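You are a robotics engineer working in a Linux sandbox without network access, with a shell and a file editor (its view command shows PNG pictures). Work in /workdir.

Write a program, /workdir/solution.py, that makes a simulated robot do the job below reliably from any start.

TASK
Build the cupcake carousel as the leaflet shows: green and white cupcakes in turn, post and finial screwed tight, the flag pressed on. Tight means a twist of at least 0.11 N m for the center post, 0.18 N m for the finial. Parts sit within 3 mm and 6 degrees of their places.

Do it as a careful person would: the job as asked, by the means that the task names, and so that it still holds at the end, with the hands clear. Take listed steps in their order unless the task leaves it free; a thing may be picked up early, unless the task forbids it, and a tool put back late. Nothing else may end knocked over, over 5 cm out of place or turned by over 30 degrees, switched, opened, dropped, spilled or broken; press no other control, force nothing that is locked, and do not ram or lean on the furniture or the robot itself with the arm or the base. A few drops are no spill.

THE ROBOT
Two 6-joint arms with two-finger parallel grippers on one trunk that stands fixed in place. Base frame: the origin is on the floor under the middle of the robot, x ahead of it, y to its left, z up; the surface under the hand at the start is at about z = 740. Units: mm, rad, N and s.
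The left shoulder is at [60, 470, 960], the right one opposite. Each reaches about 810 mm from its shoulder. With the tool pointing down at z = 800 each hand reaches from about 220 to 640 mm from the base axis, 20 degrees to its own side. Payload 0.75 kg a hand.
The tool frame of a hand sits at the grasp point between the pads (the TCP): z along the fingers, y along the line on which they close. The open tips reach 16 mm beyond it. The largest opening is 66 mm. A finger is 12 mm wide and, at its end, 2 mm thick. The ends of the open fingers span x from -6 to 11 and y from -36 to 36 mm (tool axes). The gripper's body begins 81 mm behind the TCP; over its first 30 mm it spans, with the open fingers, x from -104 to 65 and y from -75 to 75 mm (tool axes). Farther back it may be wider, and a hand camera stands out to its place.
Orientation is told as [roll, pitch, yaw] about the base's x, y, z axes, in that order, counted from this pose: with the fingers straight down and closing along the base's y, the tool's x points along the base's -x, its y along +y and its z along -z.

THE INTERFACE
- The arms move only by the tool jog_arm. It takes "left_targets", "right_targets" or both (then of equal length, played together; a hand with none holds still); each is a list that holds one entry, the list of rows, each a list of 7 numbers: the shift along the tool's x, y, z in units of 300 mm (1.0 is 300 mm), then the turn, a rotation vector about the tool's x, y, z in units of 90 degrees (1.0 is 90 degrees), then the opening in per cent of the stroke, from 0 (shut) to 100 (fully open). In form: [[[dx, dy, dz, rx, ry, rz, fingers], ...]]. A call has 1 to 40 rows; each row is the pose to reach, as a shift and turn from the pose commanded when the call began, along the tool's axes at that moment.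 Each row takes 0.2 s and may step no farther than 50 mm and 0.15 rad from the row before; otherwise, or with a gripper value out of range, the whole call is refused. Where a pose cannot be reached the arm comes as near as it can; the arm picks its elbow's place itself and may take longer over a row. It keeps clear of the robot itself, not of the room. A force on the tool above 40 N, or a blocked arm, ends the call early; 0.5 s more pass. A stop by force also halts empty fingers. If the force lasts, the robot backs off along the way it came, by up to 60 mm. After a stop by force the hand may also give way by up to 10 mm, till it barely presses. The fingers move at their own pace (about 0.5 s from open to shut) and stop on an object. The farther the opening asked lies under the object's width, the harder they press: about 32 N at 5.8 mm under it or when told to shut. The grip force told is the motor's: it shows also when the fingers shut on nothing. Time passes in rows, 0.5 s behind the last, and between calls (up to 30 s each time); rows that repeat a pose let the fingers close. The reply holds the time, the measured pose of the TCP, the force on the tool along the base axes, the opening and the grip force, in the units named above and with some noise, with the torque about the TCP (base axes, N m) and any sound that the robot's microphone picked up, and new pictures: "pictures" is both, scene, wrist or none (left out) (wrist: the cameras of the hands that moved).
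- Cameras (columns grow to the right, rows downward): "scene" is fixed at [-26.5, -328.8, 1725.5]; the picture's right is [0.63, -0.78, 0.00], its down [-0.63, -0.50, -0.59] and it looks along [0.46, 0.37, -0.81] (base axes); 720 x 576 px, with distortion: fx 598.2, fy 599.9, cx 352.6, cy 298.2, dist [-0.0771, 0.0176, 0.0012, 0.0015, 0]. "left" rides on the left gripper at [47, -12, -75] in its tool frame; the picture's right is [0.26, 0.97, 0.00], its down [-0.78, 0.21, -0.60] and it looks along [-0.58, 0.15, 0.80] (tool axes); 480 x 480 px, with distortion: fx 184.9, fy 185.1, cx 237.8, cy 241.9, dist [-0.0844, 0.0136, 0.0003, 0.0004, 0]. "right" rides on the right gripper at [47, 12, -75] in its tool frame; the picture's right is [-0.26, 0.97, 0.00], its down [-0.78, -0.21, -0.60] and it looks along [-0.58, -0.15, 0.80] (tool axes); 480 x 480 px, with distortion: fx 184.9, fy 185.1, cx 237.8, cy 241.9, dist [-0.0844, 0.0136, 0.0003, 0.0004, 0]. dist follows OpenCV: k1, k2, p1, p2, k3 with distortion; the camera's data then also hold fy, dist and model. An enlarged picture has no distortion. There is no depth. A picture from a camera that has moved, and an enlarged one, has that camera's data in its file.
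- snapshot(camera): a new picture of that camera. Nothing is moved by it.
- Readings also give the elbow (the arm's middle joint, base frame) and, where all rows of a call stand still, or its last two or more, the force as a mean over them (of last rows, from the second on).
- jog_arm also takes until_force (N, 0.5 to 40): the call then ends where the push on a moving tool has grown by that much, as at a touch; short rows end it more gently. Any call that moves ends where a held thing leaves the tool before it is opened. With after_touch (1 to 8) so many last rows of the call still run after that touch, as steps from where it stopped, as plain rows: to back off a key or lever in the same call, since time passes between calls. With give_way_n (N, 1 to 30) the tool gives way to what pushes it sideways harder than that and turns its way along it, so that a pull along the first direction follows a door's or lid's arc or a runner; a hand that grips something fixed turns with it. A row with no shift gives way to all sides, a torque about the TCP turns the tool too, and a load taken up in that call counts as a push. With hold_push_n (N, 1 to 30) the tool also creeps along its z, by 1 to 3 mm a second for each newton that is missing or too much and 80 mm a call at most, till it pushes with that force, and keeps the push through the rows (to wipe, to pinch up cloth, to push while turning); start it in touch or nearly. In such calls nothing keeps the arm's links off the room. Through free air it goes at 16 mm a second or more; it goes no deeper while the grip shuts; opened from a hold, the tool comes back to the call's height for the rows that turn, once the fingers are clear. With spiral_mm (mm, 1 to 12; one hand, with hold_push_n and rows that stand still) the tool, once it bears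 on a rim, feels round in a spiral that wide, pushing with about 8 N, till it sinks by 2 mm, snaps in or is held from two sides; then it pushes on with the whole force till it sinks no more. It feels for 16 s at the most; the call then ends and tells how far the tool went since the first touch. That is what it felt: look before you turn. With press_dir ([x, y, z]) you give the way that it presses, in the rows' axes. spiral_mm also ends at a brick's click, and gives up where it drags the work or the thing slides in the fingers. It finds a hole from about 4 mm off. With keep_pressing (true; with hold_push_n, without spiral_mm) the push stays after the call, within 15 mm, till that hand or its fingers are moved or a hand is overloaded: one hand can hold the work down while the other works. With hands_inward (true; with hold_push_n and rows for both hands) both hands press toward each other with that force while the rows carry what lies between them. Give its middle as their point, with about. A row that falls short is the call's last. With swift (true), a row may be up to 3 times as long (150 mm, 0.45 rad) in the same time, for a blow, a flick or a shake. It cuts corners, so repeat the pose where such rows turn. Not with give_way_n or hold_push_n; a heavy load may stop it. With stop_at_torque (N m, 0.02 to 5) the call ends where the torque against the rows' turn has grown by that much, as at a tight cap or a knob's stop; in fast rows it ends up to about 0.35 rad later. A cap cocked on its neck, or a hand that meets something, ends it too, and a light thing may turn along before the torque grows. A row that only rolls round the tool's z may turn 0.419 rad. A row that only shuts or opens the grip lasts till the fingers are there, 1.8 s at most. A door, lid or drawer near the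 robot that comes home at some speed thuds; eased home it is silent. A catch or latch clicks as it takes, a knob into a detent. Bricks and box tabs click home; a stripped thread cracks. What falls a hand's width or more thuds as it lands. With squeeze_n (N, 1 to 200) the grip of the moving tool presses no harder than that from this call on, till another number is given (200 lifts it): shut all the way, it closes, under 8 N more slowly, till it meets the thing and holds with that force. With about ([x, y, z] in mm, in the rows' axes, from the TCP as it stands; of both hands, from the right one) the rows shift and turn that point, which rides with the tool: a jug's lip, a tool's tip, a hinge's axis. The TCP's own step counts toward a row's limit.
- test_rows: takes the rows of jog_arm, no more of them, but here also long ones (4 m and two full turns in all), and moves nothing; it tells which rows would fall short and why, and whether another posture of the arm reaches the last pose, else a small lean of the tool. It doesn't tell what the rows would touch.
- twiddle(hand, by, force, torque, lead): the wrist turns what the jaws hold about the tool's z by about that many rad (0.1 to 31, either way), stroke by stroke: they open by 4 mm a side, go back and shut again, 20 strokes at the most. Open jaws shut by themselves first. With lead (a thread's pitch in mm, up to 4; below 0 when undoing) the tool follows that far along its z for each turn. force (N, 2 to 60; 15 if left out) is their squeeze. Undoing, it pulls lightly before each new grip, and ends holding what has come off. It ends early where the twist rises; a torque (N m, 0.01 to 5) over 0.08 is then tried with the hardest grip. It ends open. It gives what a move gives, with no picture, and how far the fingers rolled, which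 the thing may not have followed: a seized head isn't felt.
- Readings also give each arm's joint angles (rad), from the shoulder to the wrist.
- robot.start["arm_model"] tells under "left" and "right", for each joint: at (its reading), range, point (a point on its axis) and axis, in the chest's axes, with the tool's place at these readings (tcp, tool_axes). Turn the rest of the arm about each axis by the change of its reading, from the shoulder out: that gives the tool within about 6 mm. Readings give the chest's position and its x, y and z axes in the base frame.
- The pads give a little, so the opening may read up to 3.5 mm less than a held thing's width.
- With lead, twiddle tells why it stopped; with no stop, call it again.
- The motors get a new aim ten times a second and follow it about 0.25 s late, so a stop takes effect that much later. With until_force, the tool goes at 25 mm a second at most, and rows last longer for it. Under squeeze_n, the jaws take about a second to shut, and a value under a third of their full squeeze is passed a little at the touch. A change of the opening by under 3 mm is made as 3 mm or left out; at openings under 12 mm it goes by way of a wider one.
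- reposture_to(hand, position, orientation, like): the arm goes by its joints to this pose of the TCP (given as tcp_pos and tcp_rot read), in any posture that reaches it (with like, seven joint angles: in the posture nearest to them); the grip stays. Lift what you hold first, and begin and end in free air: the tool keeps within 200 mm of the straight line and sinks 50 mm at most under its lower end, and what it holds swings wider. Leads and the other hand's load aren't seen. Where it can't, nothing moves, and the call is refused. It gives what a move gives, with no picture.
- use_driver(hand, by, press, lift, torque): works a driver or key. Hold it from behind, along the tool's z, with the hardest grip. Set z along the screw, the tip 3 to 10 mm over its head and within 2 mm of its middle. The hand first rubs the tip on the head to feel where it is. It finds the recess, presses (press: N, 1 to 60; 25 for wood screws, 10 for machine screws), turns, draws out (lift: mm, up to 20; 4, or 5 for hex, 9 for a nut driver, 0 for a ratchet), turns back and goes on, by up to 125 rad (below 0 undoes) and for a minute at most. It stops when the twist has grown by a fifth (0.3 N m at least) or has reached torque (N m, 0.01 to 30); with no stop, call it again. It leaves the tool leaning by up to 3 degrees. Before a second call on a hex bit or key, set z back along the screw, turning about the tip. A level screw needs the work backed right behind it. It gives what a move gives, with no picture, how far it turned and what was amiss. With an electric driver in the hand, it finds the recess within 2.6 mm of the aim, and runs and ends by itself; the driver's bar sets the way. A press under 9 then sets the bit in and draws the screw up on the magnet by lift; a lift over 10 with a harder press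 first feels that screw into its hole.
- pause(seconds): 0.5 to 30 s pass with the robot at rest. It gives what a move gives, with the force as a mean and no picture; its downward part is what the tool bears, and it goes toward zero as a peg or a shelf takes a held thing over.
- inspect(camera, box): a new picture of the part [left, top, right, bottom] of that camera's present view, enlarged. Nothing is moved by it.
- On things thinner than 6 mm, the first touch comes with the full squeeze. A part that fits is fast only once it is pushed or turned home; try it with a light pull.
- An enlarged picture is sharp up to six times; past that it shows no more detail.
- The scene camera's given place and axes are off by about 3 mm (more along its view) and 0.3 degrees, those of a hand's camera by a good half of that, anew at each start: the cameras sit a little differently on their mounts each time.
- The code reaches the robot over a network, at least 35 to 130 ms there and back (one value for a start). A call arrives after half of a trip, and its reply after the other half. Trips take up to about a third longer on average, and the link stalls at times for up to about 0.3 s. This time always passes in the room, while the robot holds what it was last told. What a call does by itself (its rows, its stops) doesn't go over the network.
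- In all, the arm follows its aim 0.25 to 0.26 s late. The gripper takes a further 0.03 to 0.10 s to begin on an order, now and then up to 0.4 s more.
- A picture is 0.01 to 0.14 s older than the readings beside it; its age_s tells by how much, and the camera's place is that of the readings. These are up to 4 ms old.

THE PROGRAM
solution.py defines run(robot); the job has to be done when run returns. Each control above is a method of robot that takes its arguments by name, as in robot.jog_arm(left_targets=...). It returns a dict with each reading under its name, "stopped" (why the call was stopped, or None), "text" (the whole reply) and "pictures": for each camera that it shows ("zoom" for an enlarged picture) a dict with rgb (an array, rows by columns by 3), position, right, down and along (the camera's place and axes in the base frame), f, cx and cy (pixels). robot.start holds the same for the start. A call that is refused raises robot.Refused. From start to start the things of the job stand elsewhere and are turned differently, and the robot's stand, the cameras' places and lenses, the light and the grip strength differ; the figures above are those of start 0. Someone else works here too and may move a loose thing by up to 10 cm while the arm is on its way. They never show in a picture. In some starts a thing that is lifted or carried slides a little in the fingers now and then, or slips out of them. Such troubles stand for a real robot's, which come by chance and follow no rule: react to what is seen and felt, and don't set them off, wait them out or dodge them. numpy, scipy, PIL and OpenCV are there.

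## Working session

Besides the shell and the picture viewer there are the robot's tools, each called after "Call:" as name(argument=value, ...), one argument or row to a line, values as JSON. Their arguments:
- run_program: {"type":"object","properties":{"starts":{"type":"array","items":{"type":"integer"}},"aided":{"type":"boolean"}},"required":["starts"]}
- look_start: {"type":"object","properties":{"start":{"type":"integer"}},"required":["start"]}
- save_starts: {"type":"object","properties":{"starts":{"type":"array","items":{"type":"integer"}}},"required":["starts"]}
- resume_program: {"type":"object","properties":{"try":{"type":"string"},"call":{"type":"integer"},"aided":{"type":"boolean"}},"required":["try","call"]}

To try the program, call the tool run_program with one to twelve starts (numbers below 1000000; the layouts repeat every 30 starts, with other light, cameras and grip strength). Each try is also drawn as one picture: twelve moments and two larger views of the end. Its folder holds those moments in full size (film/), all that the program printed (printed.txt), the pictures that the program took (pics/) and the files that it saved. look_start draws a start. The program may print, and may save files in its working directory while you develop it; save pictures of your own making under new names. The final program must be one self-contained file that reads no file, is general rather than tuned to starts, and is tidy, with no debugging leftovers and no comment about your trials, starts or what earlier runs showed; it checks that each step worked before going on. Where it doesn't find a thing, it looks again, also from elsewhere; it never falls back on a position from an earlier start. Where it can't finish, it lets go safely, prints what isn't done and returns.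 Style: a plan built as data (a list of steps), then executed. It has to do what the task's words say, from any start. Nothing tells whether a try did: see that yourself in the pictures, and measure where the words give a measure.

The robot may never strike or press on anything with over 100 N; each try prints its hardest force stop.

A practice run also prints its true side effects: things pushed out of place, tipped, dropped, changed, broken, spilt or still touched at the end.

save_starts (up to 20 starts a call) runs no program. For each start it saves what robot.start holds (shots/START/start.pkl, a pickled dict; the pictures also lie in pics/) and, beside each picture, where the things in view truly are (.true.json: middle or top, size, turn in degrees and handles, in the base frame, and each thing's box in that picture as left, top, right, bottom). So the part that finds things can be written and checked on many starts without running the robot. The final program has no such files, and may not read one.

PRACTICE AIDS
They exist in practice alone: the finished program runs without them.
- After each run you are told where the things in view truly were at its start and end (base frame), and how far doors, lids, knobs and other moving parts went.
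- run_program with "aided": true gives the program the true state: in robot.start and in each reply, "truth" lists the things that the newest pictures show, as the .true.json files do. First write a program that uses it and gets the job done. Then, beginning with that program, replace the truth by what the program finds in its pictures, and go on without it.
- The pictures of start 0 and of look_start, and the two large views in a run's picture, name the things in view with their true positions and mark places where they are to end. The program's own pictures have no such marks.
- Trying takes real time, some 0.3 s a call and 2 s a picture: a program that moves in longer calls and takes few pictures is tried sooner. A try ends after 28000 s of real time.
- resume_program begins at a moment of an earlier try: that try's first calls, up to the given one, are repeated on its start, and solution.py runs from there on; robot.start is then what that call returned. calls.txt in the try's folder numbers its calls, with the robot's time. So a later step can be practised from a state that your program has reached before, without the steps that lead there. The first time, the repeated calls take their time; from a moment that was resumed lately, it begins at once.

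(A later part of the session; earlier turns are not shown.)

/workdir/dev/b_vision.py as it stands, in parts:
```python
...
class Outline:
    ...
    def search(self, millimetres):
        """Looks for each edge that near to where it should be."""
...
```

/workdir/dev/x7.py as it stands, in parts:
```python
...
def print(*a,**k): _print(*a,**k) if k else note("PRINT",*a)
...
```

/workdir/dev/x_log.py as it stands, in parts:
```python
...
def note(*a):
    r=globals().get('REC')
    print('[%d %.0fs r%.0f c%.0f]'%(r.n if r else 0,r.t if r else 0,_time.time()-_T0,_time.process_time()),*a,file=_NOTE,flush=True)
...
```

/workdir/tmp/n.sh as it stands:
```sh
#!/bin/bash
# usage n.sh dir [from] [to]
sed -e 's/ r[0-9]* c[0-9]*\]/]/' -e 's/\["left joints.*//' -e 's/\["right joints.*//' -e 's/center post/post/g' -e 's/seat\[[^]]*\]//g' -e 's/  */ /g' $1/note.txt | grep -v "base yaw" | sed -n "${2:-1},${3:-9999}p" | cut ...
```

Call:
run_program(
  starts=[0,1,3,7,13,16,18,19],
  aided=true,
)

```text
start 0: the program ran to its end; ended at 1300 s after 914 calls; force stops 0; side effects: none; picture: runs/011_start0/film.png
truly, at the start (base frame, mm): mirror drum middle [402.0, -385.0, 800.0], turned -19.0 degrees; mini cupcake middle [293.0, 491.0, 766.0], turned -105.0 degrees; mini cupcake middle [458.0, 324.0, 766.0], turned -32.0 degrees; mini cupcake middle [473.0, 415.0, 766.0], turned -27.0 degrees; mini cupcake middle [321.0, 328.0, 766.0], turned -22.0 degrees; mini cupcake middle [397.0, 608.0, 766.0], turned 66.0 degrees; mini cupcake middle [640.0, 635.0, 766.0], turned 119.0 degrees; twisted pole middle [572.0, 512.0, 810.0], turned -84.0 degrees; twisted pole middle [577.0, 472.0, 810.0], turned -84.0 degrees; twisted pole middle [581.0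, 432.0, 810.0], turned -84.0 degrees; twisted pole middle [585.0, 392.0, 810.0], turned -84.0 degrees; twisted pole middle [590.0, 353.0, 810.0], turned -84.0 degrees; twisted pole middle [594.0, 313.0, 810.0], turned -84.0 degrees; striped canopy middle [571.0, -174.0, 774.0], turned 178.0 degrees; center post middle [284.0, -45.0, 842.0], turned -75.0 degrees; finial middle [291.0, 9.0, 754.0], turned 171.0 degrees
truly, at the end (base frame, mm): mini cupcake middle [412.0, 93.0, 786.0], turned 0.0 degrees; mini cupcake middle [379.0, 150.0, 786.0], turned 7.0 degrees; twisted pole middle [532.0, 200.0, 828.0], turned -84.0 degrees; twisted pole middle [359.0, 200.0, 828.0], turned -83.0 degrees; twisted pole middle [359.0, 100.0, 828.0], turned -106.0 degrees; twisted pole middle [445.0, 250.0, 828.0], turned -69.0 degrees; twisted pole middle [445.0, 50.0, 828.0], turned -99.0 degrees; twisted pole middle [532.0, 100.0, 828.0], turned -99.0 degrees; striped canopy middle [445.0, 151.0, 900.0], turned 150.0 degrees; center post middle [445.0, 150.0, 852.0], turned -81.0 degrees; finial middle [327.0, 17.0, 754.0], turned 24.0 degrees; pennant flag middle [337.0, -178.0, 780.0], turned 15.0 degrees; pole block middle [583.0, 413.0, 750.0], turned -84.0 degrees
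steps done 15 t 1299.6

start 1: the program ran to its end; ended at 1775 s after 1290 calls; force stops 1, the hardest at 40 N; side effects: cc finial is still touched; picture: runs/011_start1/film.png
truly, at the start (base frame, mm): mirror drum middle [393.0, -438.0, 800.0], turned -4.0 degrees; mini cupcake middle [688.0, 207.0, 766.0], turned -174.0 degrees; mini cupcake middle [476.0, 348.0, 766.0], turned -16.0 degrees; mini cupcake middle [368.0, 277.0, 766.0], turned 134.0 degrees; mini cupcake middle [388.0, 172.0, 766.0], turned -165.0 degrees; mini cupcake middle [340.0, 387.0, 766.0], turned -75.0 degrees; mini cupcake middle [482.0, 229.0, 766.0], turned -93.0 degrees; twisted pole middle [590.0, 370.0, 810.0], turned -85.0 degrees; twisted pole middle [593.0, 330.0, 810.0], turned -85.0 degrees; twisted pole middle [597.0, 290.0, 810.0], turned -85.0 degrees; twisted pole middle [600.0, 250.0, 810.0], turned -85.0 degrees; twisted pole middle [604.0, 211.0, 810.0], turned -85.0 degrees; twisted pole middle [607.0, 171.0, 810.0], turned -85.0 degrees; striped canopy middle [589.0, -303.0, 774.0], turned 8.0 degrees; center post middle [376.0, -183.0, 842.0], turned -100.0 degrees; finial middle [308.0, -74.0, 754.0], turned -178.0 degrees
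truly, at the end (base frame, mm): mirror drum middle [484.0, 103.0, 820.0], turned -95.0 degrees; mini cupcake middle [471.0, 168.0, 787.0], turned -155.0 degrees; mini cupcake middle [422.0, 123.0, 787.0], turned -63.0 degrees; mini cupcake middle [547.0, 81.0, 787.0], turned -1.0 degrees; mini cupcake middle [534.0, 147.0, 787.0], turned 10.0 degrees; mini cupcake middle [434.0, 58.0, 787.0], turned 115.0 degrees; mini cupcake middle [497.0, 37.0, 787.0], turned -147.0 degrees; twisted pole middle [583.0, 123.0, 828.0], turned -132.0 degrees; twisted pole middle [551.0, 28.0, 828.0], turned -121.0 degrees; twisted pole middle [453.0, 8.0, 828.0], turned -41.0 degrees; twisted pole middle [516.0, 198.0, 828.0], turned -103.0 degrees; twisted pole middle [386.0, 83.0, 828.0], turned -136.0 degrees; twisted pole middle [418.0, 178.0, 828.0], turned -121.0 degrees; striped canopy middle [484.0, 103.0, 900.0], turned 11.0 degrees; finial middle [484.0, 103.0, 953.0], turned -135.0 degrees; pennant flag middle [365.0, -327.0, 780.0], turned -10.0 degrees
steps done 15 t 1775.1

start 3: the program ran to its end; ended at 2028 s after 1209 calls; force stops 0; side effects: none; picture: runs/011_start3/film.png
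truly, at the start (base frame, mm): mirror drum middle [304.0, -380.0, 800.0], turned 41.0 degrees; mini cupcake middle [275.0, 152.0, 766.0], turned 105.0 degrees; mini cupcake middle [426.0, 456.0, 766.0], turned -60.0 degrees; mini cupcake middle [636.0, 263.0, 766.0], turned -44.0 degrees; mini cupcake middle [316.0, 342.0, 766.0], turned -92.0 degrees; mini cupcake middle [632.0, 374.0, 766.0], turned -161.0 degrees; mini cupcake middle [291.0, 418.0, 766.0], turned -137.0 degrees; twisted pole middle [543.0, 512.0, 810.0], turned -100.0 degrees; twisted pole middle [536.0, 473.0, 810.0], turned -100.0 degrees; twisted pole middle [529.0, 433.0, 810.0], turned -100.0 degrees; twisted pole middle [523.0, 394.0, 810.0], turned -100.0 degrees; twisted pole middle [516.0, 354.0, 810.0], turned -100.0 degrees; twisted pole middle [509.0, 315.0, 810.0], turned -100.0 degrees; striped canopy middle [551.0, -207.0, 774.0], turned 128.0 degrees; center post middle [333.0, -90.0, 842.0], turned -93.0 degrees; finial middle [277.0, -250.0, 753.0], turned 178.0 degrees
truly, at the end (base frame, mm): mini cupcake middle [478.0, 158.0, 786.0], turned 66.0 degrees; mini cupcake middle [412.0, 157.0, 786.0], turned 166.0 degrees; twisted pole middle [532.0, 50.0, 828.0], turned -128.0 degrees; twisted pole middle [445.0, 0.0, 828.0], turned -151.0 degrees; twisted pole middle [359.0, 50.0, 828.0], turned -108.0 degrees; twisted pole middle [445.0, 200.0, 828.0], turned -100.0 degrees; twisted pole middle [359.0, 150.0, 828.0], turned -92.0 degrees; twisted pole middle [532.0, 150.0, 828.0], turned -116.0 degrees; striped canopy middle [445.0, 100.0, 900.0], turned -150.0 degrees; finial middle [445.0, 100.0, 953.0], turned 136.0 degrees; pennant flag middle [152.0, -93.0, 50.0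], turned 141.0 degrees; peg block middle [328.0, -159.0, 750.0], turned -93.0 degrees; pole block middle [527.0, 414.0, 750.0], turned -100.0 degrees
steps done 16 t 2028.2

start 7: the program ran to its end; ended at 1521 s after 1075 calls; force stops 0; side effects: none; picture: runs/011_start7/film.png
truly, at the start (base frame, mm): mirror drum middle [362.0, -332.0, 800.0], turned -47.0 degrees; mini cupcake middle [451.0, 474.0, 766.0], turned -71.0 degrees; mini cupcake middle [324.0, 608.0, 766.0], turned 90.0 degrees; mini cupcake middle [335.0, 438.0, 766.0], turned -140.0 degrees; mini cupcake middle [335.0, 83.0, 766.0], turned -60.0 degrees; mini cupcake middle [417.0, 583.0, 766.0], turned -33.0 degrees; mini cupcake middle [718.0, 446.0, 766.0], turned 64.0 degrees; twisted pole middle [548.0, 506.0, 810.0], turned -79.0 degrees; twisted pole middle [556.0, 466.0, 810.0], turned -79.0 degrees; twisted pole middle [564.0, 427.0, 810.0], turned -79.0 degrees; twisted pole middle [571.0, 388.0, 810.0], turned -79.0 degrees; twisted pole middle [579.0, 349.0, 810.0], turned -79.0 degrees; twisted pole middle [587.0, 309.0, 810.0], turned -79.0 degrees; striped canopy middle [584.0, -227.0, 774.0], turned 122.0 degrees; center post middle [352.0, -39.0, 842.0], turned -98.0 degrees; finial middle [293.0, -122.0, 754.0], turned -143.0 degrees
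truly, at the end (base frame, mm): mini cupcake middle [458.0, 91.0, 786.0], turned -67.0 degrees; mini cupcake middle [526.0, 89.0, 786.0], turned -35.0 degrees; mini cupcake middle [427.0, 150.0, 786.0], turned 111.0 degrees; twisted pole middle [579.0, 96.0, 828.0], turned -88.0 degrees; twisted pole middle [582.0, 196.0, 828.0], turned -88.0 degrees; twisted pole middle [492.0, 48.0, 828.0], turned -107.0 degrees; twisted pole middle [496.0, 248.0, 828.0], turned -67.0 degrees; twisted pole middle [406.0, 100.0, 828.0], turned -103.0 degrees; striped canopy middle [494.0, 148.0, 900.0], turned -151.0 degrees; center post middle [494.0, 148.0, 852.0], turned -114.0 degrees; finial middle [724.0, 106.0, 754.0], turned 85.0 degrees; pennant flag middle [347.0, -181.0, 780.0], turned -8.0 degrees; pole block middle [566.0, 408.0, 750.0], turned -79.0 degrees
steps done 15 t 1521.5

start 13: the program ran to its end; ended at 1609 s after 1099 calls; force stops 0; side effects: none; picture: runs/011_start13/film.png
truly, at the start (base frame, mm): mirror drum middle [285.0, -443.0, 800.0], turned -154.0 degrees; mini cupcake middle [410.0, 372.0, 766.0], turned 135.0 degrees; mini cupcake middle [286.0, 41.0, 766.0], turned 19.0 degrees; mini cupcake middle [623.0, 198.0, 766.0], turned -82.0 degrees; mini cupcake middle [289.0, 151.0, 766.0], turned -104.0 degrees; mini cupcake middle [395.0, 489.0, 766.0], turned -31.0 degrees; mini cupcake middle [637.0, 348.0, 766.0], turned 57.0 degrees; twisted pole middle [535.0, 415.0, 810.0], turned -89.0 degrees; twisted pole middle [535.0, 375.0, 810.0], turned -89.0 degrees; twisted pole middle [536.0, 335.0, 810.0], turned -89.0 degrees; twisted pole middle [537.0, 295.0, 810.0], turned -89.0 degrees; twisted pole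 middle [538.0, 255.0, 810.0], turned -89.0 degrees; twisted pole middle [539.0, 215.0, 810.0], turned -89.0 degrees; striped canopy middle [541.0, -272.0, 774.0], turned -85.0 degrees; center post middle [285.0, -189.0, 842.0], turned -75.0 degrees; finial middle [275.0, -233.0, 764.0], turned -31.0 degrees
truly, at the end (base frame, mm): mini cupcake middle [426.0, 3.0, 786.0], turned 2.0 degrees; mini cupcake middle [491.0, 13.0, 786.0], turned 14.0 degrees; mini cupcake middle [408.0, 117.0, 786.0], turned -87.0 degrees; mini cupcake middle [474.0, 127.0, 786.0], turned -125.0 degrees; mini cupcake middle [384.0, 55.0, 786.0], turned 103.0 degrees; twisted pole middle [543.0, 29.0, 828.0], turned 5.0 degrees; twisted pole middle [357.0, 101.0, 828.0], turned -97.0 degrees; twisted pole middle [373.0, 2.0, 828.0], turned -68.0 degrees; twisted pole middle [435.0, 163.0, 828.0], turned -85.0 degrees; twisted pole middle [528.0, 128.0, 828.0], turned -108.0 degrees; twisted pole middle [465.0, -34.0, 828.0], turned -89.0 degrees; striped canopy middle [450.0, 65.0, 900.0], turned 39.0 degrees; finial middle [450.0, 65.0, 960.0], turned -45.0 degrees; pennant flag middle [337.0, -321.0, 780.0], turned 15.0 degrees; peg block middle [303.0, -256.0, 750.0], turned -75.0 degrees
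steps done 15 t 1609.0

start 16: the program ran to its end; ended at 1834 s after 1282 calls; force stops 0; side effects: none; picture: runs/011_start16/film.png
truly, at the start (base frame, mm): mirror drum middle [332.0, -392.0, 800.0], turned 158.0 degrees; mini cupcake middle [309.0, 438.0, 766.0], turned -86.0 degrees; mini cupcake middle [360.0, 364.0, 766.0], turned 81.0 degrees; mini cupcake middle [431.0, 581.0, 766.0], turned -95.0 degrees; mini cupcake middle [389.0, 303.0, 766.0], turned 93.0 degrees; mini cupcake middle [647.0, 445.0, 766.0], turned 55.0 degrees; mini cupcake middle [657.0, 526.0, 766.0], turned 172.0 degrees; twisted pole middle [494.0, 527.0, 810.0], turned -86.0 degrees; twisted pole middle [497.0, 488.0, 810.0], turned -86.0 degrees; twisted pole middle [499.0, 448.0, 810.0], turned -86.0 degrees; twisted pole middle [502.0, 408.0, 810.0], turned -86.0 degrees; twisted pole middle [505.0, 368.0, 810.0], turned -86.0 degrees; twisted pole middle [507.0, 328.0, 810.0], turned -86.0 degrees; striped canopy middle [476.0, -190.0, 774.0], turned 94.0 degrees; center post middle [285.0, -118.0, 842.0], turned -88.0 degrees; finial middle [282.0, 48.0, 754.0], turned -176.0 degrees
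truly, at the end (base frame, mm): mini cupcake middle [400.0, 33.0, 786.0], turned -4.0 degrees; mini cupcake middle [350.0, 75.0, 786.0], turned -24.0 degrees; mini cupcake middle [363.0, 141.0, 786.0], turned -69.0 degrees; mini cupcake middle [477.0, 120.0, 786.0], turned 71.0 degrees; twisted pole middle [446.0, 3.0, 828.0], turned -165.0 degrees; twisted pole middle [348.0, 23.0, 828.0], turned -30.0 degrees; twisted pole middle [382.0, 192.0, 828.0], turned -131.0 degrees; twisted pole middle [315.0, 117.0, 828.0], turned -132.0 degrees; twisted pole middle [479.0, 173.0, 828.0], turned -127.0 degrees; twisted pole middle [512.0, 78.0, 828.0], turned -42.0 degrees; striped canopy middle [413.0, 98.0, 900.0], turned -11.0 degrees; finial middle [414.0, 98.0, 953.0], turned -10.0 degrees; pennant flag middle [306.0, -260.0, 780.0], turned 2.0 degrees; pole block middle [500.0, 427.0, 750.0], turned -86.0 degrees
steps done 15 t 1834.0

start 18: the program ran to its end; ended at 2229 s after 1708 calls; force stops 0; side effects: none; picture: runs/011_start18/film.png
truly, at the start (base frame, mm): mirror drum middle [391.0, -514.0, 800.0], turned -170.0 degrees; mini cupcake middle [475.0, 446.0, 766.0], turned 155.0 degrees; mini cupcake middle [558.0, 464.0, 766.0], turned -39.0 degrees; mini cupcake middle [383.0, 1.0, 766.0], turned 176.0 degrees; mini cupcake middle [511.0, 175.0, 766.0], turned -122.0 degrees; mini cupcake middle [401.0, 182.0, 766.0], turned 91.0 degrees; mini cupcake middle [455.0, 307.0, 766.0], turned -161.0 degrees; twisted pole middle [719.0, 297.0, 810.0], turned -110.0 degrees; twisted pole middle [705.0, 259.0, 810.0], turned -110.0 degrees; twisted pole middle [691.0, 222.0, 810.0], turned -110.0 degrees; twisted pole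 middle [678.0, 184.0, 810.0], turned -110.0 degrees; twisted pole middle [664.0, 147.0, 810.0], turned -110.0 degrees; twisted pole middle [650.0, 109.0, 810.0], turned -110.0 degrees; striped canopy middle [599.0, -339.0, 774.0], turned 168.0 degrees; center post middle [410.0, -244.0, 842.0], turned -91.0 degrees; finial middle [454.0, -520.0, 754.0], turned -72.0 degrees
truly, at the end (base frame, mm): mini cupcake middle [548.0, -23.0, 786.0], turned -60.0 degrees; mini cupcake middle [493.0, -61.0, 786.0], turned 110.0 degrees; mini cupcake middle [499.0, -128.0, 786.0], turned 27.0 degrees; twisted pole middle [611.0, -172.0, 828.0], turned -162.0 degrees; twisted pole middle [512.0, -181.0, 828.0], turned -166.0 degrees; twisted pole middle [596.0, 1.0, 828.0], turned -157.0 degrees; twisted pole middle [454.0, -99.0, 828.0], turned -161.0 degrees; twisted pole middle [496.0, -8.0, 828.0], turned -127.0 degrees; twisted pole middle [653.0, -81.0, 828.0], turned -166.0 degrees; striped canopy middle [553.0, -90.0, 900.0], turned -175.0 degrees; finial middle [554.0, -90.0, 953.0], turned 120.0 degrees; pennant flag middle [424.0, -386.0, 780.0], turned -1.0 degrees; carousel deck middle [554.0, -90.0, 759.0], turned -115.0 degrees; pole block middle [684.0, 203.0, 750.0], turned -111.0 degrees; peg block middle [409.0, -314.0, 750.0], turned -91.0 degrees; leaflet middle [902.0, -10.0, 873.0], turned -84.0 degrees
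crash
steps done 15 t 2229.3

start 19: the program ran to its end; ended at 1958 s after 1382 calls; force stops 2, the hardest at 40 N; side effects: cc finial is still touched; picture: runs/011_start19/film.png
truly, at the start (base frame, mm): mirror drum middle [405.0, -455.0, 800.0], turned -169.0 degrees; mini cupcake middle [469.0, 300.0, 766.0], turned -56.0 degrees; mini cupcake middle [764.0, 354.0, 766.0], turned -5.0 degrees; mini cupcake middle [535.0, 355.0, 766.0], turned 86.0 degrees; mini cupcake middle [442.0, 482.0, 766.0], turned -119.0 degrees; mini cupcake middle [688.0, 189.0, 766.0], turned 147.0 degrees; mini cupcake middle [425.0, 158.0, 766.0], turned -89.0 degrees; twisted pole middle [601.0, 414.0, 810.0], turned -87.0 degrees; twisted pole middle [604.0, 374.0, 810.0], turned -87.0 degrees; twisted pole middle [606.0, 334.0, 810.0], turned -87.0 degrees; twisted pole middle [608.0, 294.0, 810.0], turned -87.0 degrees; twisted pole middle [610.0, 254.0, 810.0], turned -87.0 degrees; twisted pole middle [612.0, 214.0, 810.0], turned -87.0 degrees; striped canopy middle [607.0, -370.0, 774.0], turned 172.0 degrees; center post middle [355.0, -171.0, 842.0], turned -83.0 degrees; finial middle [407.0, -229.0, 754.0], turned -13.0 degrees
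truly, at the end (base frame, mm): mirror drum middle [429.0, 157.0, 820.0], turned 24.0 degrees; mini cupcake middle [368.0, 185.0, 786.0], turned -19.0 degrees; mini cupcake middle [375.0, 119.0, 786.0], turned -31.0 degrees; mini cupcake middle [436.0, 91.0, 786.0], turned 167.0 degrees; mini cupcake middle [423.0, 224.0, 786.0], turned 126.0 degrees; twisted pole middle [471.0, 248.0, 828.0], turned -137.0 degrees; twisted pole middle [371.0, 238.0, 828.0], turned -125.0 degrees; twisted pole middle [330.0, 147.0, 828.0], turned -164.0 degrees; twisted pole middle [389.0, 66.0, 828.0], turned 147.0 degrees; twisted pole middle [488.0, 76.0, 828.0], turned -149.0 degrees; twisted pole middle [529.0, 167.0, 828.0], turned -141.0 degrees; striped canopy middle [430.0, 157.0, 900.0], turned -174.0 degrees; finial middle [430.0, 157.0, 953.0], turned -125.0 degrees; pennant flag middle [387.0, -310.0, 780.0], turned 7.0 degrees; carousel deck middle [430.0, 157.0, 759.0], turned -114.0 degrees; pole block middle [576.0, 315.0, 750.0], turned -99.0 degrees
steps done 15 t 1958.0
```

```bash
cd /workdir; for s in 0 1 3 7 13 16 18 19; do echo "== $s"; grep -E "PRINT|calibrate|Error|TEXT|REFUSED" runs/011_start$s/note.txt | sed -e 's/ r[0-9]* c[0-9]*\]/]/' -e 's/PRINT Trying again: //' | cut -c1-150 | head -22; done
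```

```text
== 0
[61 78s] calibrate -> [22] [446.06 153.33 760.  ]
[377 595s] the white cupcake does not sit right.
[625 868s] TEXT stopped in row 5 (left hand): the held thing left the tool; the commanded pose is now the measured one ['stopped in row 5 (left hand):
[626 868s] the left arm was stopped: stopped in row 5 (left hand): the held thing left the tool; the commanded pose is now the measured one.
[626 868s] the finial slipped out of the fingers.
[737 1004s] the finial does not go into its place.
[811 1092s] the finial does not go into its place.
[831 1130s] the finial needs another grip.
[836 1141s] the finial is not where it was.
[865 1201s] the finial needs another grip.
[875 1216s] the finial is not where it was.
[902 1274s] the finial needs another grip.
[912 1290s] the finial is not where it was.
[912 1290s] PRINT Giving up: the finial is not where it was.
[914 1300s] PRINT Not done: finial, flag.
== 1
[61 77s] calibrate -> [22] [495.88   0.29 760.  ]
[405 595s] no hand can bring a green cupcake to its place.
[819 1073s] the finial does not go into its place.
[1112 1477s] the base is not where it was.
[1142 1531s] the fingers missed the finial.
[1178 1596s] the fingers missed the finial.
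[1214 1653s] the base is not where it was.
[1233 1684s] the base is not where it was.
[1252 1716s] the base is not where it was.
[1271 1746s] the base is not where it was.
[1284 1765s] the finial can't be put there as it is held.
[1285 1765s] the finial can't be put there as it is held.
[1285 1765s] PRINT Giving up: the finial can't be put there as it is held.
[1286 1770s] TEXT stopped in row 7 (left hand): the arm was blocked; the commanded pose is now the measured one ['stopped in row 7 (left hand): the ar
[1288 1773s] TEXT stopped in row 8 (left hand): the force on the tool passed its limit at 40 N (the readings are from after the stop); the commanded p
[1290 1775s] PRINT Not done: finial, flag.
== 3
[61 78s] calibrate -> [22] [443.12  99.68 760.  ]
[643 927s] the finial is not where it was.
[865 1347s] the flag can't be put there as it is held.
[872 1351s] the flag can't be put there as it is held.
[881 1365s] TEXT None ['heard: thud']
[885 1376s] the flag is not where it was.
[931 1462s] no flag is in sight.
[977 1555s] no hand can bring a flag to its place.
[1023 1650s] no flag is in sight.
[1069 1740s] no flag is in sight.
[1115 1834s] no hand can bring a flag to its place.
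[1161 1928s] no hand can bring a flag to its place.
[1207 2022s] no flag is in sight.
[1207 2022s] PRINT Giving up: no flag is in sight.
[1209 2028s] PRINT Not done: flag.
== 7
[61 72s] calibrate -> [22] [500.97 148.74 760.  ]
[261 446s] the green cupcake does not sit right.
[364 587s] the green cupcake is not where it was.
[412 674s] the green cupcake does not sit right.
[476 781s] the white cupcake does not sit right.
[702 1038s] the canopy can't be put there as it is held.
[703 1038s] the canopy can't be put there as it is held.
[819 1165s] the finial does not go into its place.
[820 1165s] the finial can't be put there as it is held.
[909 1264s] the finial does not go into its place.
[973 1306s] the finial does not go into its place.
[976 1313s] TEXT stopped in row 8 (left hand): the held thing left the tool; the commanded pose is now the measured one ['heard: thud', 'stopped in ro
[977 1314s] the left arm was stopped: stopped in row 8 (left hand): the held thing left the tool; the commanded pose is now the measured one.
[977 1314s] the finial slipped out of the fingers.
[1001 1358s] no hand can bring a finial to its place.
[1025 1409s] no hand can bring a finial to its place.
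[1049 1461s] no hand can bring a finial to its place.
[1073 1514s] no hand can bring a finial to its place.
[1073 1514s] PRINT Giving up: no hand can bring a finial to its place.
[1075 1522s] PRINT Not done: finial, flag.
== 13
[61 80s] calibrate -> [22] [449.41  52.29 760.  ]
[644 1025s] the canopy does not go into its place.
[681 1068s] TEXT stopped in row 7 (right hand): the held thing left the tool; the commanded pose is now the measured one ['stopped in row 7 (right han
[682 1068s] the right arm was stopped: stopped in row 7 (right hand): the held thing left the tool; the commanded pose is now the measured one.
[682 1068s] the finial slipped out of the fingers.
[795 1213s] the finial does not go into its place.
[854 1259s] the finial does not go into its place.
[936 1354s] the finial does not go into its place.
[1001 1405s] the finial does not go into its place.
[1004 1412s] TEXT stopped in row 9 (left hand): the arm was blocked; the commanded pose is now the measured one ['stopped in row 9 (left hand): the ar
[1005 1412s] the left arm was stopped: stopped in row 9 (left hand): the arm was blocked; the commanded pose is now the measured one.
[1005 1412s] the finial slipped out of the fingers.
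[1006 1414s] TEXT stopped in row 5 (left hand): the held thing left the tool; the commanded pose is now the measured one ['stopped in row 5 (left hand
[1051 1506s] no finial is in sight.
[1097 1601s] no finial is in sight.
[1097 1601s] PRINT Giving up: no finial is in sight.
[1099 1609s] PRINT Not done: finial, flag.
== 16
[61 77s] calibrate -> [22] [447.56 100.6  760.  ]
[310 536s] the green cupcake is not where it was.
[438 742s] the pole does not go into its place.
[634 960s] no hand can bring a finial to its place.
[673 1034s] the finial can't be put there as it is held.
[698 1084s] TEXT stopped in row 7 (left hand): the held thing left the tool; the commanded pose is now the measured one ['stopped in row 7 (left hand)
[699 1085s] the left arm was stopped: stopped in row 7 (left hand): the held thing left the tool; the commanded pose is now the measured one.
[699 1085s] the finial slipped out of the fingers.
[799 1206s] the finial does not go into its place.
[863 1253s] the finial does not go into its place.
[956 1343s] the finial does not go into its place.
[1019 1388s] the finial does not go into its place.
[1239 1753s] TEXT stopped in row 1 (left hand): the held thing left the tool; the commanded pose is now the measured one ['stopped in row 1 (left hand
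[1241 1755s] the left arm was stopped: stopped in row 1 (left hand): the held thing left the tool; the commanded pose is now the measured one.
[1278 1821s] TEXT stopped in row 8 (left hand): the held thing left the tool; the commanded pose is now the measured one ['stopped in row 8 (left hand
[1280 1823s] the left arm was stopped: stopped in row 8 (left hand): the held thing left the tool; the commanded pose is now the measured one.
[1280 1823s] PRINT Giving up: the left arm was stopped: stopped in row 8 (left hand): the held thing left the tool; the commanded pose is now the meas
[1282 1834s] PRINT Not done: finial, flag.
== 18
[62 74s] calibrate -> [22] [547.41 -51.19 760.  ]
[276 418s] no hand can bring a green cupcake to its place.
[578 885s] the pole does not sit right.
[625 927s] the pole does not sit right.
[908 1248s] the finial does not go into its place.
[966 1291s] the finial does not go into its place.
[1048 1392s] the finial does not go into its place.
[1106 1437s] the finial does not go into its place.
[1189 1526s] the finial does not go into its place.
[1244 1566s] the finial does not go into its place.
[1334 1673s] the finial does not go into its place.
[1401 1735s] the finial does not go into its place.
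[1683 2182s] the base is not where it was.
== 19
[60 75s] calibrate -> [22] [493.19   1.92 760.  ]
[396 614s] no hand can bring a green cupcake to its place.
[465 734s] the white cupcake is not where it was.
[820 1181s] the finial does not go into its place.
[879 1228s] the finial does not go into its place.
[1233 1747s] the base is not where it was.
[1269 1806s] the base is not where it was.
[1288 1833s] the base is not where it was.
[1307 1856s] the base is not where it was.
[1326 1881s] the base is not where it was.
[1345 1906s] the base is not where it was.
[1364 1931s] the base is not where it was.
[1377 1948s] the finial can't be put there as it is held.
[1377 1948s] PRINT Giving up: the finial can't be put there as it is held.
[1378 1953s] TEXT stopped in row 7 (left hand): the force on the tool passed its limit at 40 N (the readings are from after the stop); the commanded p
[1380 1956s] TEXT stopped in row 8 (left hand): the force on the tool passed its limit at 40 N (the readings are from after the stop); the commanded p
[1382 1958s] PRINT Not done: finial, flag.
```

```bash
cd /workdir && cat > tmp/steps.py <<'EOF'
import sys,re
for d in sys.argv[1:]:
    print('==',d); out=[]; base=None; last=None
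    for l in open(d+'/note.txt'):
        m=re.search(r'base\[ *([-\d.]+) +([-\d.]+)',l)
        if m: base=(round(float(m[1])),round(float(m[2])))
        m=re.match(r'\[(\d+) (\d+)s r(\d+) c(\d+)\] >> attempt (.*)',l)
        if m and m[5]!=last:
            last=m[5]; out.append('%s@%s/%ss%s'%(last.split()[-1][:2]+re.sub(r'\D','',last),m[1],m[2],'' if base is None else '(%d,%d)'%base)); rc=m[3],m[4]
    print(' '.join(out),'real/cpu',rc)
EOF
python3 tmp/steps.py runs/011_start*; for s in 0 3; do ls runs/011_start$s/pics | wc -l; done; du -sh runs; df -h /workdir | tail -1
```

```text
== runs/011_start0
po0@61/78s dr1@183/322s(446,153) cu2@224/376s(446,153) cu3@250/417s(446,153) cu4@277/459s(446,153) cu5@303/494s(446,153) cu6@327/526s(446,153) cu7@355/563s(446,153) po8@399/620s(446,154) po9@429/650s(446,153) po10@460/684s(446,153) po11@491/717s(446,153) po12@519/746s(446,153) po13@546/776s(446,153) ca14@572/803s(446,153) fi15@614/848s(446,153) real/cpu ('1140', '49')
== runs/011_start1
po0@61/77s dr1@239/358s(496,0) cu2@273/399s(496,0) cu3@305/441s(496,0) cu4@349/512s(496,0) cu5@373/547s(496,0) cu6@405/595s(496,1) cu7@463/698s(496,1) po8@489/727s(496,0) po9@546/798s(496,0) po10@576/829s(496,0) po11@614/874s(496,1) po12@643/904s(496,0) po13@674/934s(496,0) ca14@713/968s(496,0) fi15@749/1006s(496,0) real/cpu ('1368', '63')
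== runs/011_start13
po0@107/195s dr1@240/459s(449,53) cu2@275/515s(449,52) cu3@300/562s(449,52) cu4@325/596s(449,52) cu5@347/626s(449,52) cu6@370/668s(449,52) cu7@393/705s(449,52) po8@421/764s(449,52) po9@458/808s(449,52) po10@490/841s(449,52) po11@520/873s(449,52) po12@548/908s(449,52) po13@579/948s(449,51) ca14@606/980s(449,52) fi15@671/1046s(449,51) real/cpu ('1346', '85')
== runs/011_start16
po0@61/77s dr1@181/331s(448,101) cu2@216/386s(448,101) cu3@239/421s(448,100) cu4@281/496s(448,101) cu5@308/532s(448,101) cu6@357/623s(448,101) cu7@380/656s(447,101) po8@404/700s(448,101) po9@460/756s(448,101) po10@488/789s(448,101) po11@515/822s(448,101) po12@543/852s(448,100) po13@570/883s(448,100) ca14@600/920s(448,101) fi15@631/956s(448,100) real/cpu ('1285', '63')
== runs/011_start18
po0@62/74s dr1@242/372s(548,-52) cu2@276/418s(548,-52) cu3@322/503s(548,-51) cu4@364/576s(547,-52) cu5@399/631s(547,-51) cu6@441/700s(548,-52) cu7@467/747s(547,-51) po8@491/777s(547,-51) po9@547/852s(548,-51) po10@657/959s(547,-52) po11@718/1036s(548,-52) po12@748/1067s(547,-51) po13@778/1101s(548,-51) ca14@808/1130s(547,-52) fi15@839/1173s(547,-52) real/cpu ('1593', '70')
== runs/011_start19
po0@60/75s dr1@241/361s(489,3) cu2@277/417s(486,2) cu3@304/458s(486,2) cu4@345/539s(486,3) cu5@372/578s(486,3) cu6@396/614s(486,3) cu7@455/721s(486,3) po8@511/818s(486,3) po9@568/894s(486,3) po10@599/924s(485,3) po11@629/960s(486,3) po12@662/997s(485,3) po13@693/1037s(486,3) ca14@721/1071s(486,3) fi15@752/1112s(485,2) real/cpu ('1412', '79')
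== runs/011_start3
po0@61/78s dr1@186/335s(443,99) cu2@222/390s(443,99) cu3@245/421s(443,100) cu4@286/497s(443,99) cu5@308/531s(443,100) cu6@333/564s(443,100) cu7@357/598s(443,100) po8@382/634s(443,100) po9@421/680s(443,100) po10@449/709s(443,100) po11@477/742s(443,100) po12@505/774s(443,100) po13@533/809s(443,100) ca14@560/838s(443,100) fi15@633/908s(443,99) fl16@845/1321s(443,99) real/cpu ('1862', '71')
== runs/011_start7
po0@61/72s dr1@181/322s(501,149) cu2@234/394s(501,148) cu3@287/475s(501,149) cu4@313/521s(501,149) cu5@337/550s(501,149) cu6@362/580s(501,149) cu7@452/748s(501,149) po8@498/802s(501,149) po9@530/837s(501,149) po10@561/867s(501,149) po11@593/900s(501,149) po12@621/929s(501,149) po13@651/960s(501,149) ca14@682/986s(501,148) fi15@745/1088s(501,148) real/cpu ('1465', '73')
770
1028
2.5G	runs
/dev/vda        252G  3.9G   78G   5% /
```

```bash
cd /workdir && n=$(grep -n -m1 "attempt finial" runs/011_start3/note.txt | cut -d: -f1); W=200 tmp/n.sh runs/011_start3 $n $((n+115))
```

```text
[633 908s] >> attempt finial15
[636 914s] check_part right finial True -> 0.21 mid[ 274.9 -246.3 756.1] true finial[ 5. -32. -2.] slant86
[639 920s] check_part right finial True -> 0.13 mid[ 274.9 -246.3 756.1] true finial[ 5. -32. -2.] slant86
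[642 927s] check_part right finial True -> 0.09 mid[ 274.9 -246.3 756.1] true finial[ 5. -32. -2.] slant86
[643 927s] check_part right finial -> 0.11 mid[ 274.9 -246.3 756.1] true finial[ 5. -32. -2.] slant86
[643 927s] look_closely finial RAISES the finial is not where it was
[643 927s] attempt finial15 RAISES the finial is not where it was
[643 927s] PRINT Trying again: the finial is not where it was.
[643 927s] >> mend finial15 [1]
[643 927s] >> survey
[664 968s] take_stock [11] -> True [('bas', 444, 100), ('can', 443, 99), ('dru', 443, 99), ('cen', 444, 99), ('pol', 531, 149), ('pol', 357, 49), ('pol', 357, 149), ('pol', 443, -1), ('pol', 444, 199)
[664 968s] survey -> None 
[664 968s] >> attempt finial15
[667 975s] check_part right finial True -> 0.87 mid[ 275.6 -278.6 753.4] true finial[4. 1. 1.] slant82
[667 975s] look_closely finial -> None 
[667 975s] choose [1] [6] -> (right finial T[-10.8 0. 17.9] lean80 ) 
[669 982s] check_part right finial -> 0.90 mid[ 277.3 -279. 753.1] true finial[3. 1. 1.] slant85
[671 983s] check_part right finial -> 0.92 mid[ 277.3 -279. 753.3] true finial[3. 1. 1.] slant88
[672 986s] home_in T[ 278. -279.5 764.1] lean-8 -> 0.53 
[673 988s] shut_on right finial 200.00 -> None gap 26.1 force 32.9
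[675 990s] check_grip right -> 0.81 grip[ 1.4 0.4 -0.3][-0.1 -0.8 0.5] gap26.1
[675 990s] placing right -> (0.62 T[445.3 90.2 954.8] lean79) 
[678 1001s] check_grip right -> 0.60 grip[1.1 0. 1. ][-0. -2.2 0.3] gap26.1
[681 1001s] check_seat right finial -> (0.69 0.73) off[ 0.7 2.4 26. ] tilt[ 0.2 -3.4] grip[ 2.2 0.4 -0.4][ 0. -4.8 -0.4] gap26.1 trim[-1.8 -0.1 0.3 -0. 0.6 0.1] base[443.3 98.8] mid[444.2 100.6 979.3]
[682 1002s] line err [ 1.1 -1.1 1. ] off[ 1. -1.2 13.5] tilt[0.4 0.3] F [-4.4, -4.3, -1.1]
[684 1004s] home_in T[445.2 90. 967.9] lean75 [17.31 0.27 14.31] -> 0.27 
[685 1006s] line err [-0.3 0.3 5. ] off[-0.3 0.5 8.1] tilt[ 0.1 -0.4] F [2.4, -1.3, 3.7]
[686 1007s] line err [ 0.2 -0.2 -3. ] off[-0.1 0.1 10.1] tilt[ 0. -0.1] F [3.3, 4.0, -2.8]
[689 1007s] check_seat right finial -> (0.61 0.67) off[ 1. -0.4 9.7] tilt[-0.1 -0.1] grip[0.6 0.3 0.6][ 0.1 -3.8 -0.7] gap26.1 trim[ 1.9 0.2 -1.1 0.1 -0.1 0.4] base[443. 99.] mid[443.5 98.9 963.9] tru
[690 1008s] line err [ 0.6 -0.5 -1.3] off[ 0.6 -0.6 11.2] tilt[-0.1 0.5] F [0.1, -1.5, -3.5]
[693 1011s] home_in T[444.4 88.6 967.5] lean76 [15.96 0.11 15.09] -> 4.42 
[694 1012s] line err [ 0.3 -0.4 2.2] off[ 0.3 -0.3 5.2] tilt[-0.1 -0.2] F [-1.0, -4.5, 0.7]
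[696 1014s] press right 3.00 -> None off[ 0.3 -0.4 5.2] tilt[ 0. -0.5]
[699 1014s] check_seat right finial -> (0.66 0.71) off[0.3 0. 7.9] tilt[-0.8 0.2] grip[ 2. 0.4 -0.3][ 0.1 -3.2 -0.9] gap26.1 trim[-1.7 0.1 0.2 -0.2 0.1 -0.2] base[443.1 98.8] mid[443.2 99.3 961.3] tru
[704 1018s] check_seat right finial -> (0.83 0.73) off[0.4 0.1 7.8] tilt[-0.3 -0.1] grip[ 2. 0.4 -0.3][ 0.1 -3.2 -0.9] gap37.1 trim[-2.4 -0. 0.5 -0. -0.1 0.1] base[443.3 98.4] mid[443.5 98.9 961.3] tr
[704 1018s] best_stroke finial -> (left 23xT[-0.7 1.3 22.8] lean12) 
[707 1024s] check_part left finial -> 0.79 mid[442.7 99.1 960.4] true finial[ 2. 1. -0.] slant0
[709 1026s] check_part left finial -> 0.82 mid[442.6 99.6 960.4] true finial[ 2. 0. -0.] slant1
[711 1028s] home_in T[441.5 98.7 964.9] lean13 -> 1.11 
[714 1028s] check_seat left finial -> (0.87 0.77) off[0.1 0.4 7.3] tilt[-0. -0.7] grip[-0.8 -0.3 -0.7][-0.2 2.3 0.1] gap37.4 trim[-0.7 -0.4 -0.8 0. 0.4 0. ] base[443. 99.] mid[443.2 99.6 960.9] true f
[716 1030s] home_in T[442. 98.6 965.3] lean12 -> 1.43 
[717 1033s] shut_on left finial 12 -> None gap 26.5 force 9.6
[722 1048s] stroke left finial 23xT[-0.7 1.3 22.8] lean12 12 -> [0.08 0.07] tcp z 965.5
[723 1049s] home_in T[442. 98.6 965.3] lean12 -> 0.56 
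[724 1052s] shut_on left finial 12 -> None gap 26.5 force 10.1
[729 1067s] stroke left finial 23xT[-0.7 1.3 22.8] lean12 12 -> [0.06 0.07] tcp z 965.2
[732 1067s] check_seat left finial -> (0.87 0.77) off[0.1 0.3 6.2] tilt[-0.2 -0.6] grip[-0.8 -0.3 -0.7][-0.2 2.3 0.1] gap37.4 trim[-0.5 -0.3 -0.6 0. 0.5 0. ] base[443. 99.2] mid[443.2 99.8 959.7] true
[732 1067s] home_in T[442. 98.8 964.2] lean12 -> 1.24 
[733 1069s] shut_on left finial 12 -> None gap 26.9 force 10.0
[738 1085s] stroke left finial 23xT[-0.7 1.3 22.8] lean12 12 -> [0.04 0.06] tcp z 964.0
[740 1086s] home_in T[442. 98.8 964.2] lean12 -> 1.49 
[741 1089s] shut_on left finial 12 -> None gap 26.9 force 10.1
[746 1104s] stroke left finial 23xT[-0.7 1.3 22.8] lean12 12 -> [0.05 0.05] tcp z 964.4
[749 1104s] check_seat left finial -> (0.90 0.77) off[0.2 0.3 5.3] tilt[-0.3 -0.4] grip[-0.8 -0.3 -0.7][-0.2 2.3 0.1] gap37.8 trim[-0.6 -0.4 -0.9 0.1 0.5 0. ] base[443. 99.2] mid[443.2 99.8 958.8] tru
[751 1106s] home_in T[442. 98.8 963.3] lean12 -> 1.51 
[752 1109s] shut_on left finial 12 -> None gap 26.5 force 9.9
[757 1125s] stroke left finial 23xT[-0.7 1.3 22.8] lean12 12 -> [0.06 0.09] tcp z 963.3
[757 1125s] home_in T[442. 98.8 963.3] lean12 -> 0.40 
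[758 1127s] shut_on left finial 12 -> None gap 26.5 force 9.5
[763 1142s] stroke left finial 23xT[-0.7 1.3 22.8] lean12 12 -> [0.06 0.09] tcp z 963.4
[766 1142s] check_seat left finial -> (0.88 0.77) off[0.2 0.4 4.3] tilt[-0.3 -0.5] grip[-0.8 -0.3 -0.7][-0.2 2.3 0.1] gap37.8 trim[-0.6 -0.2 -1.1 0.1 0.5 0. ] base[443.1 99.1] mid[443.2 99.7 957.8] tr
[767 1143s] home_in T[442. 98.7 962.3] lean12 -> 1.20 
[768 1146s] shut_on left finial 12 -> None gap 26.9 force 9.8
[773 1161s] stroke left finial 23xT[-0.7 1.3 22.8] lean12 12 -> [0.08 0.05] tcp z 962.5
[774 1162s] home_in T[442. 98.7 962.3] lean12 -> 0.99 
[775 1164s] shut_on left finial 12 -> None gap 26.5 force 9.6
[780 1180s] stroke left finial 23xT[-0.7 1.3 22.8] lean12 12 -> [0.11 0.06] tcp z 961.6
[783 1180s] check_seat left finial -> (0.87 0.76) off[0.1 0.2 2.9] tilt[-0.1 -0.5] grip[-0.8 -0.3 -0.7][-0.2 2.3 0.1] gap37.8 trim[-0.6 -0.2 -0.8 0. 0.5 0. ] base[443.1 99.1] mid[443.2 99.6 956.5] tru
[783 1180s] home_in T[442. 98.7 961. ] lean12 -> 0.57 
[784 1182s] shut_on left finial 200 -> None gap 26.1 force 32.8
[789 1197s] stroke left finial 23xT[-0.7 1.3 22.8] lean12 200 -> [0.06 0.07] tcp z 961.1
[789 1197s] home_in T[442. 98.7 961. ] lean12 -> 0.36 
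[790 1199s] shut_on left finial 200 -> None gap 26.1 force 33.2
[795 1214s] stroke left finial 23xT[-0.7 1.3 22.8] lean12 200 -> [0.09 0.04] tcp z 960.7
[798 1214s] check_seat left finial -> (0.89 0.76) off[0.4 0.3 1.2] tilt[-0.7 -0.5] grip[-0.8 -0.3 -0.7][-0.2 2.3 0.1] gap38.2 trim[-0.5 0.2 -0.5 -0.1 0.5 0.3] base[443.3 98.7] mid[443.3 99.3 955.1] tr
[798 1214s] home_in T[442. 98.4 959.6] lean12 -> 1.09 
[799 1216s] shut_on left finial 200 -> None gap 26.1 force 32.2
[804 1232s] stroke left finial 23xT[-0.7 1.3 22.8] lean12 200 -> [0.07 0.11] tcp z 959.2
[804 1232s] home_in T[442. 98.4 959.6] lean12 -> 0.61 
[805 1234s] shut_on left finial 200 -> None gap 26.1 force 33.0
[810 1249s] stroke left finial 23xT[-0.7 1.3 22.8] lean12 200 -> [0.05 0.1 ] tcp z 959.6
[813 1249s] check_seat left finial -> (0.89 0.77) off[ 0.4 0.1 -0.1] tilt[-0.4 -0.6] grip[-0.8 -0.3 -0.7][-0.2 2.3 0.1] gap38.2 trim[-0.3 -0.6 -0.4 0. 0.5 0. ] base[443.1 99. ] mid[443.3 99.4 953.8] t
[814 1250s] home_in T[441.9 98.6 958.3] lean12 -> 1.09 
[815 1252s] shut_on left finial 200 -> None gap 26.1 force 32.9
[820 1267s] stroke left finial 23xT[-0.7 1.3 22.8] lean12 200 -> [0.04 0.14] tcp z 957.7
[820 1267s] home_in T[441.9 98.6 958.3] lean12 -> 0.71 
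[821 1269s] shut_on left finial 200 -> None gap 26.1 force 33.0
[826 1284s] stroke left finial 23xT[-0.7 1.3 22.8] lean12 200 -> [0.43 0.23] tcp z 957.2
[829 1284s] check_seat left finial -> (0.87 0.76) off[ 0.3 0.3 -1.1] tilt[-0.4 -0.5] grip[-0.8 -0.3 -0.7][-0.2 2.3 0.1] gap38.2 trim[-0.5 -0.4 -0.3 0. 0.4 0. ] base[443.2 99. ] mid[443.3 99.6 952.8] t
[829 1284s] home_in T[441.9 98.6 957.3] lean12 -> 0.69 
[830 1287s] shut_on left finial 200 -> None gap 26.1 force 32.8
[835 1302s] stroke left finial 23xT[-0.7 1.3 22.8] lean12 200 -> [0.4 0.23] tcp z 957.0
[835 1302s] home_in T[441.9 98.6 957.3] lean12 -> 0.56 
[836 1304s] shut_on left finial 200 -> None gap 26.1 force 33.6
[841 1319s] stroke left finial 23xT[-0.7 1.3 22.8] lean12 200 -> [0.42 0.4 ] tcp z 956.3
[844 1319s] check_seat left finial -> (0.87 0.76) off[ 0.3 0.3 -1.1] tilt[-0.5 -0.6] grip[-0.8 -0.3 -0.7][-0.2 2.3 0.1] gap37.8 trim[-0.4 -0.6 -0.2 0. 0.4 0.1] base[443.1 99. ] mid[443.2 99.6 952.8] t
[845 1321s] >> attempt flag16
[845 1321s] choose [1] [6] -> (right flag T[ 6.3 0.8 17.4] lean-45 ) 
[847 1327s] check_part right flag -> 0.40 mid[ 323.2 -232.5 778.8] true d pole[122. 232. 49.] slant0
[849 1329s] check_part right flag -> 0.41 mid[ 323.3 -232.8 778.4] true d pole[122. 233. 50.] slant0
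[850 1331s] home_in T[ 329.7 -232.5 765.7] lean-45 -> 1.37 
[851 1333s] shut_on right flag 200.00 -> None gap 11.7 force 33.4
[853 1334s] check_grip right -> 0.42 grip[0.8 0.5 1.7][ 0.4 -0.5 1.1] gap11.7
[853 1334s] placing right -> (0.73 T[440.8 91.5 980.4] lean-46) 
[856 1343s] check_grip right -> 0.49 grip[0.6 0.8 1.9][-0.1 20.9 1.6] gap11.7
[859 1343s] check_seat right flag -> (0.37 0.80) off[ 0.7 5.4 26.1] tilt[ -2.6 -10.8] grip[0.3 0.7 2.1][-0.5 9.9 1.9] gap11.7 trim[ 1.2 -0. -0.6 -0.1 -0.1 0. ] base[443.4 98.6] mid[ 442.7 98.6 1017.2]
[859 1343s] placing right -> (0.36 T[439.6 91.6 981.6] lean-36) 
[861 1347s] check_grip right -> 0.47 grip[-1.9 -0.3 7.3][-0.9 19.5 1.6] gap11.7
[864 1347s] check_seat right flag -> (0.22 0.81) off[ 4.7 11.6 16.1] tilt[ -3.8 -10.3] grip[ 4.5 0.7 14.4][-1. 20.1 2.5] gap11.7 trim[ 0.7 0.3 -0.8 -0.1 -0.1 0.1] base[443.3 98.7] mid[ 445.9 105.2 100
[865 1347s] check_grip right -> 0.52 grip[ 3.4 1.3 14.8][-1.1 19.7 3. ] gap11.7
[865 1347s] placing right -> (-1.00 T[442. 82.9 992. ] lean-26) 
[865 1347s] put right (12.00 20.00 27.00 32.00) RAISES the flag can't be put there as it is held
[865 1347s] attempt flag16 RAISES the flag can't be put there as it is held
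[865 1347s] PRINT Trying again: the flag can't be put there as it is held.
[865 1347s] >> mend flag16 [1]
[866 1347s] check_grip right -> 0.47 grip[-2. 0.2 18.6][-0.8 8.4 3.1] gap11.7
```

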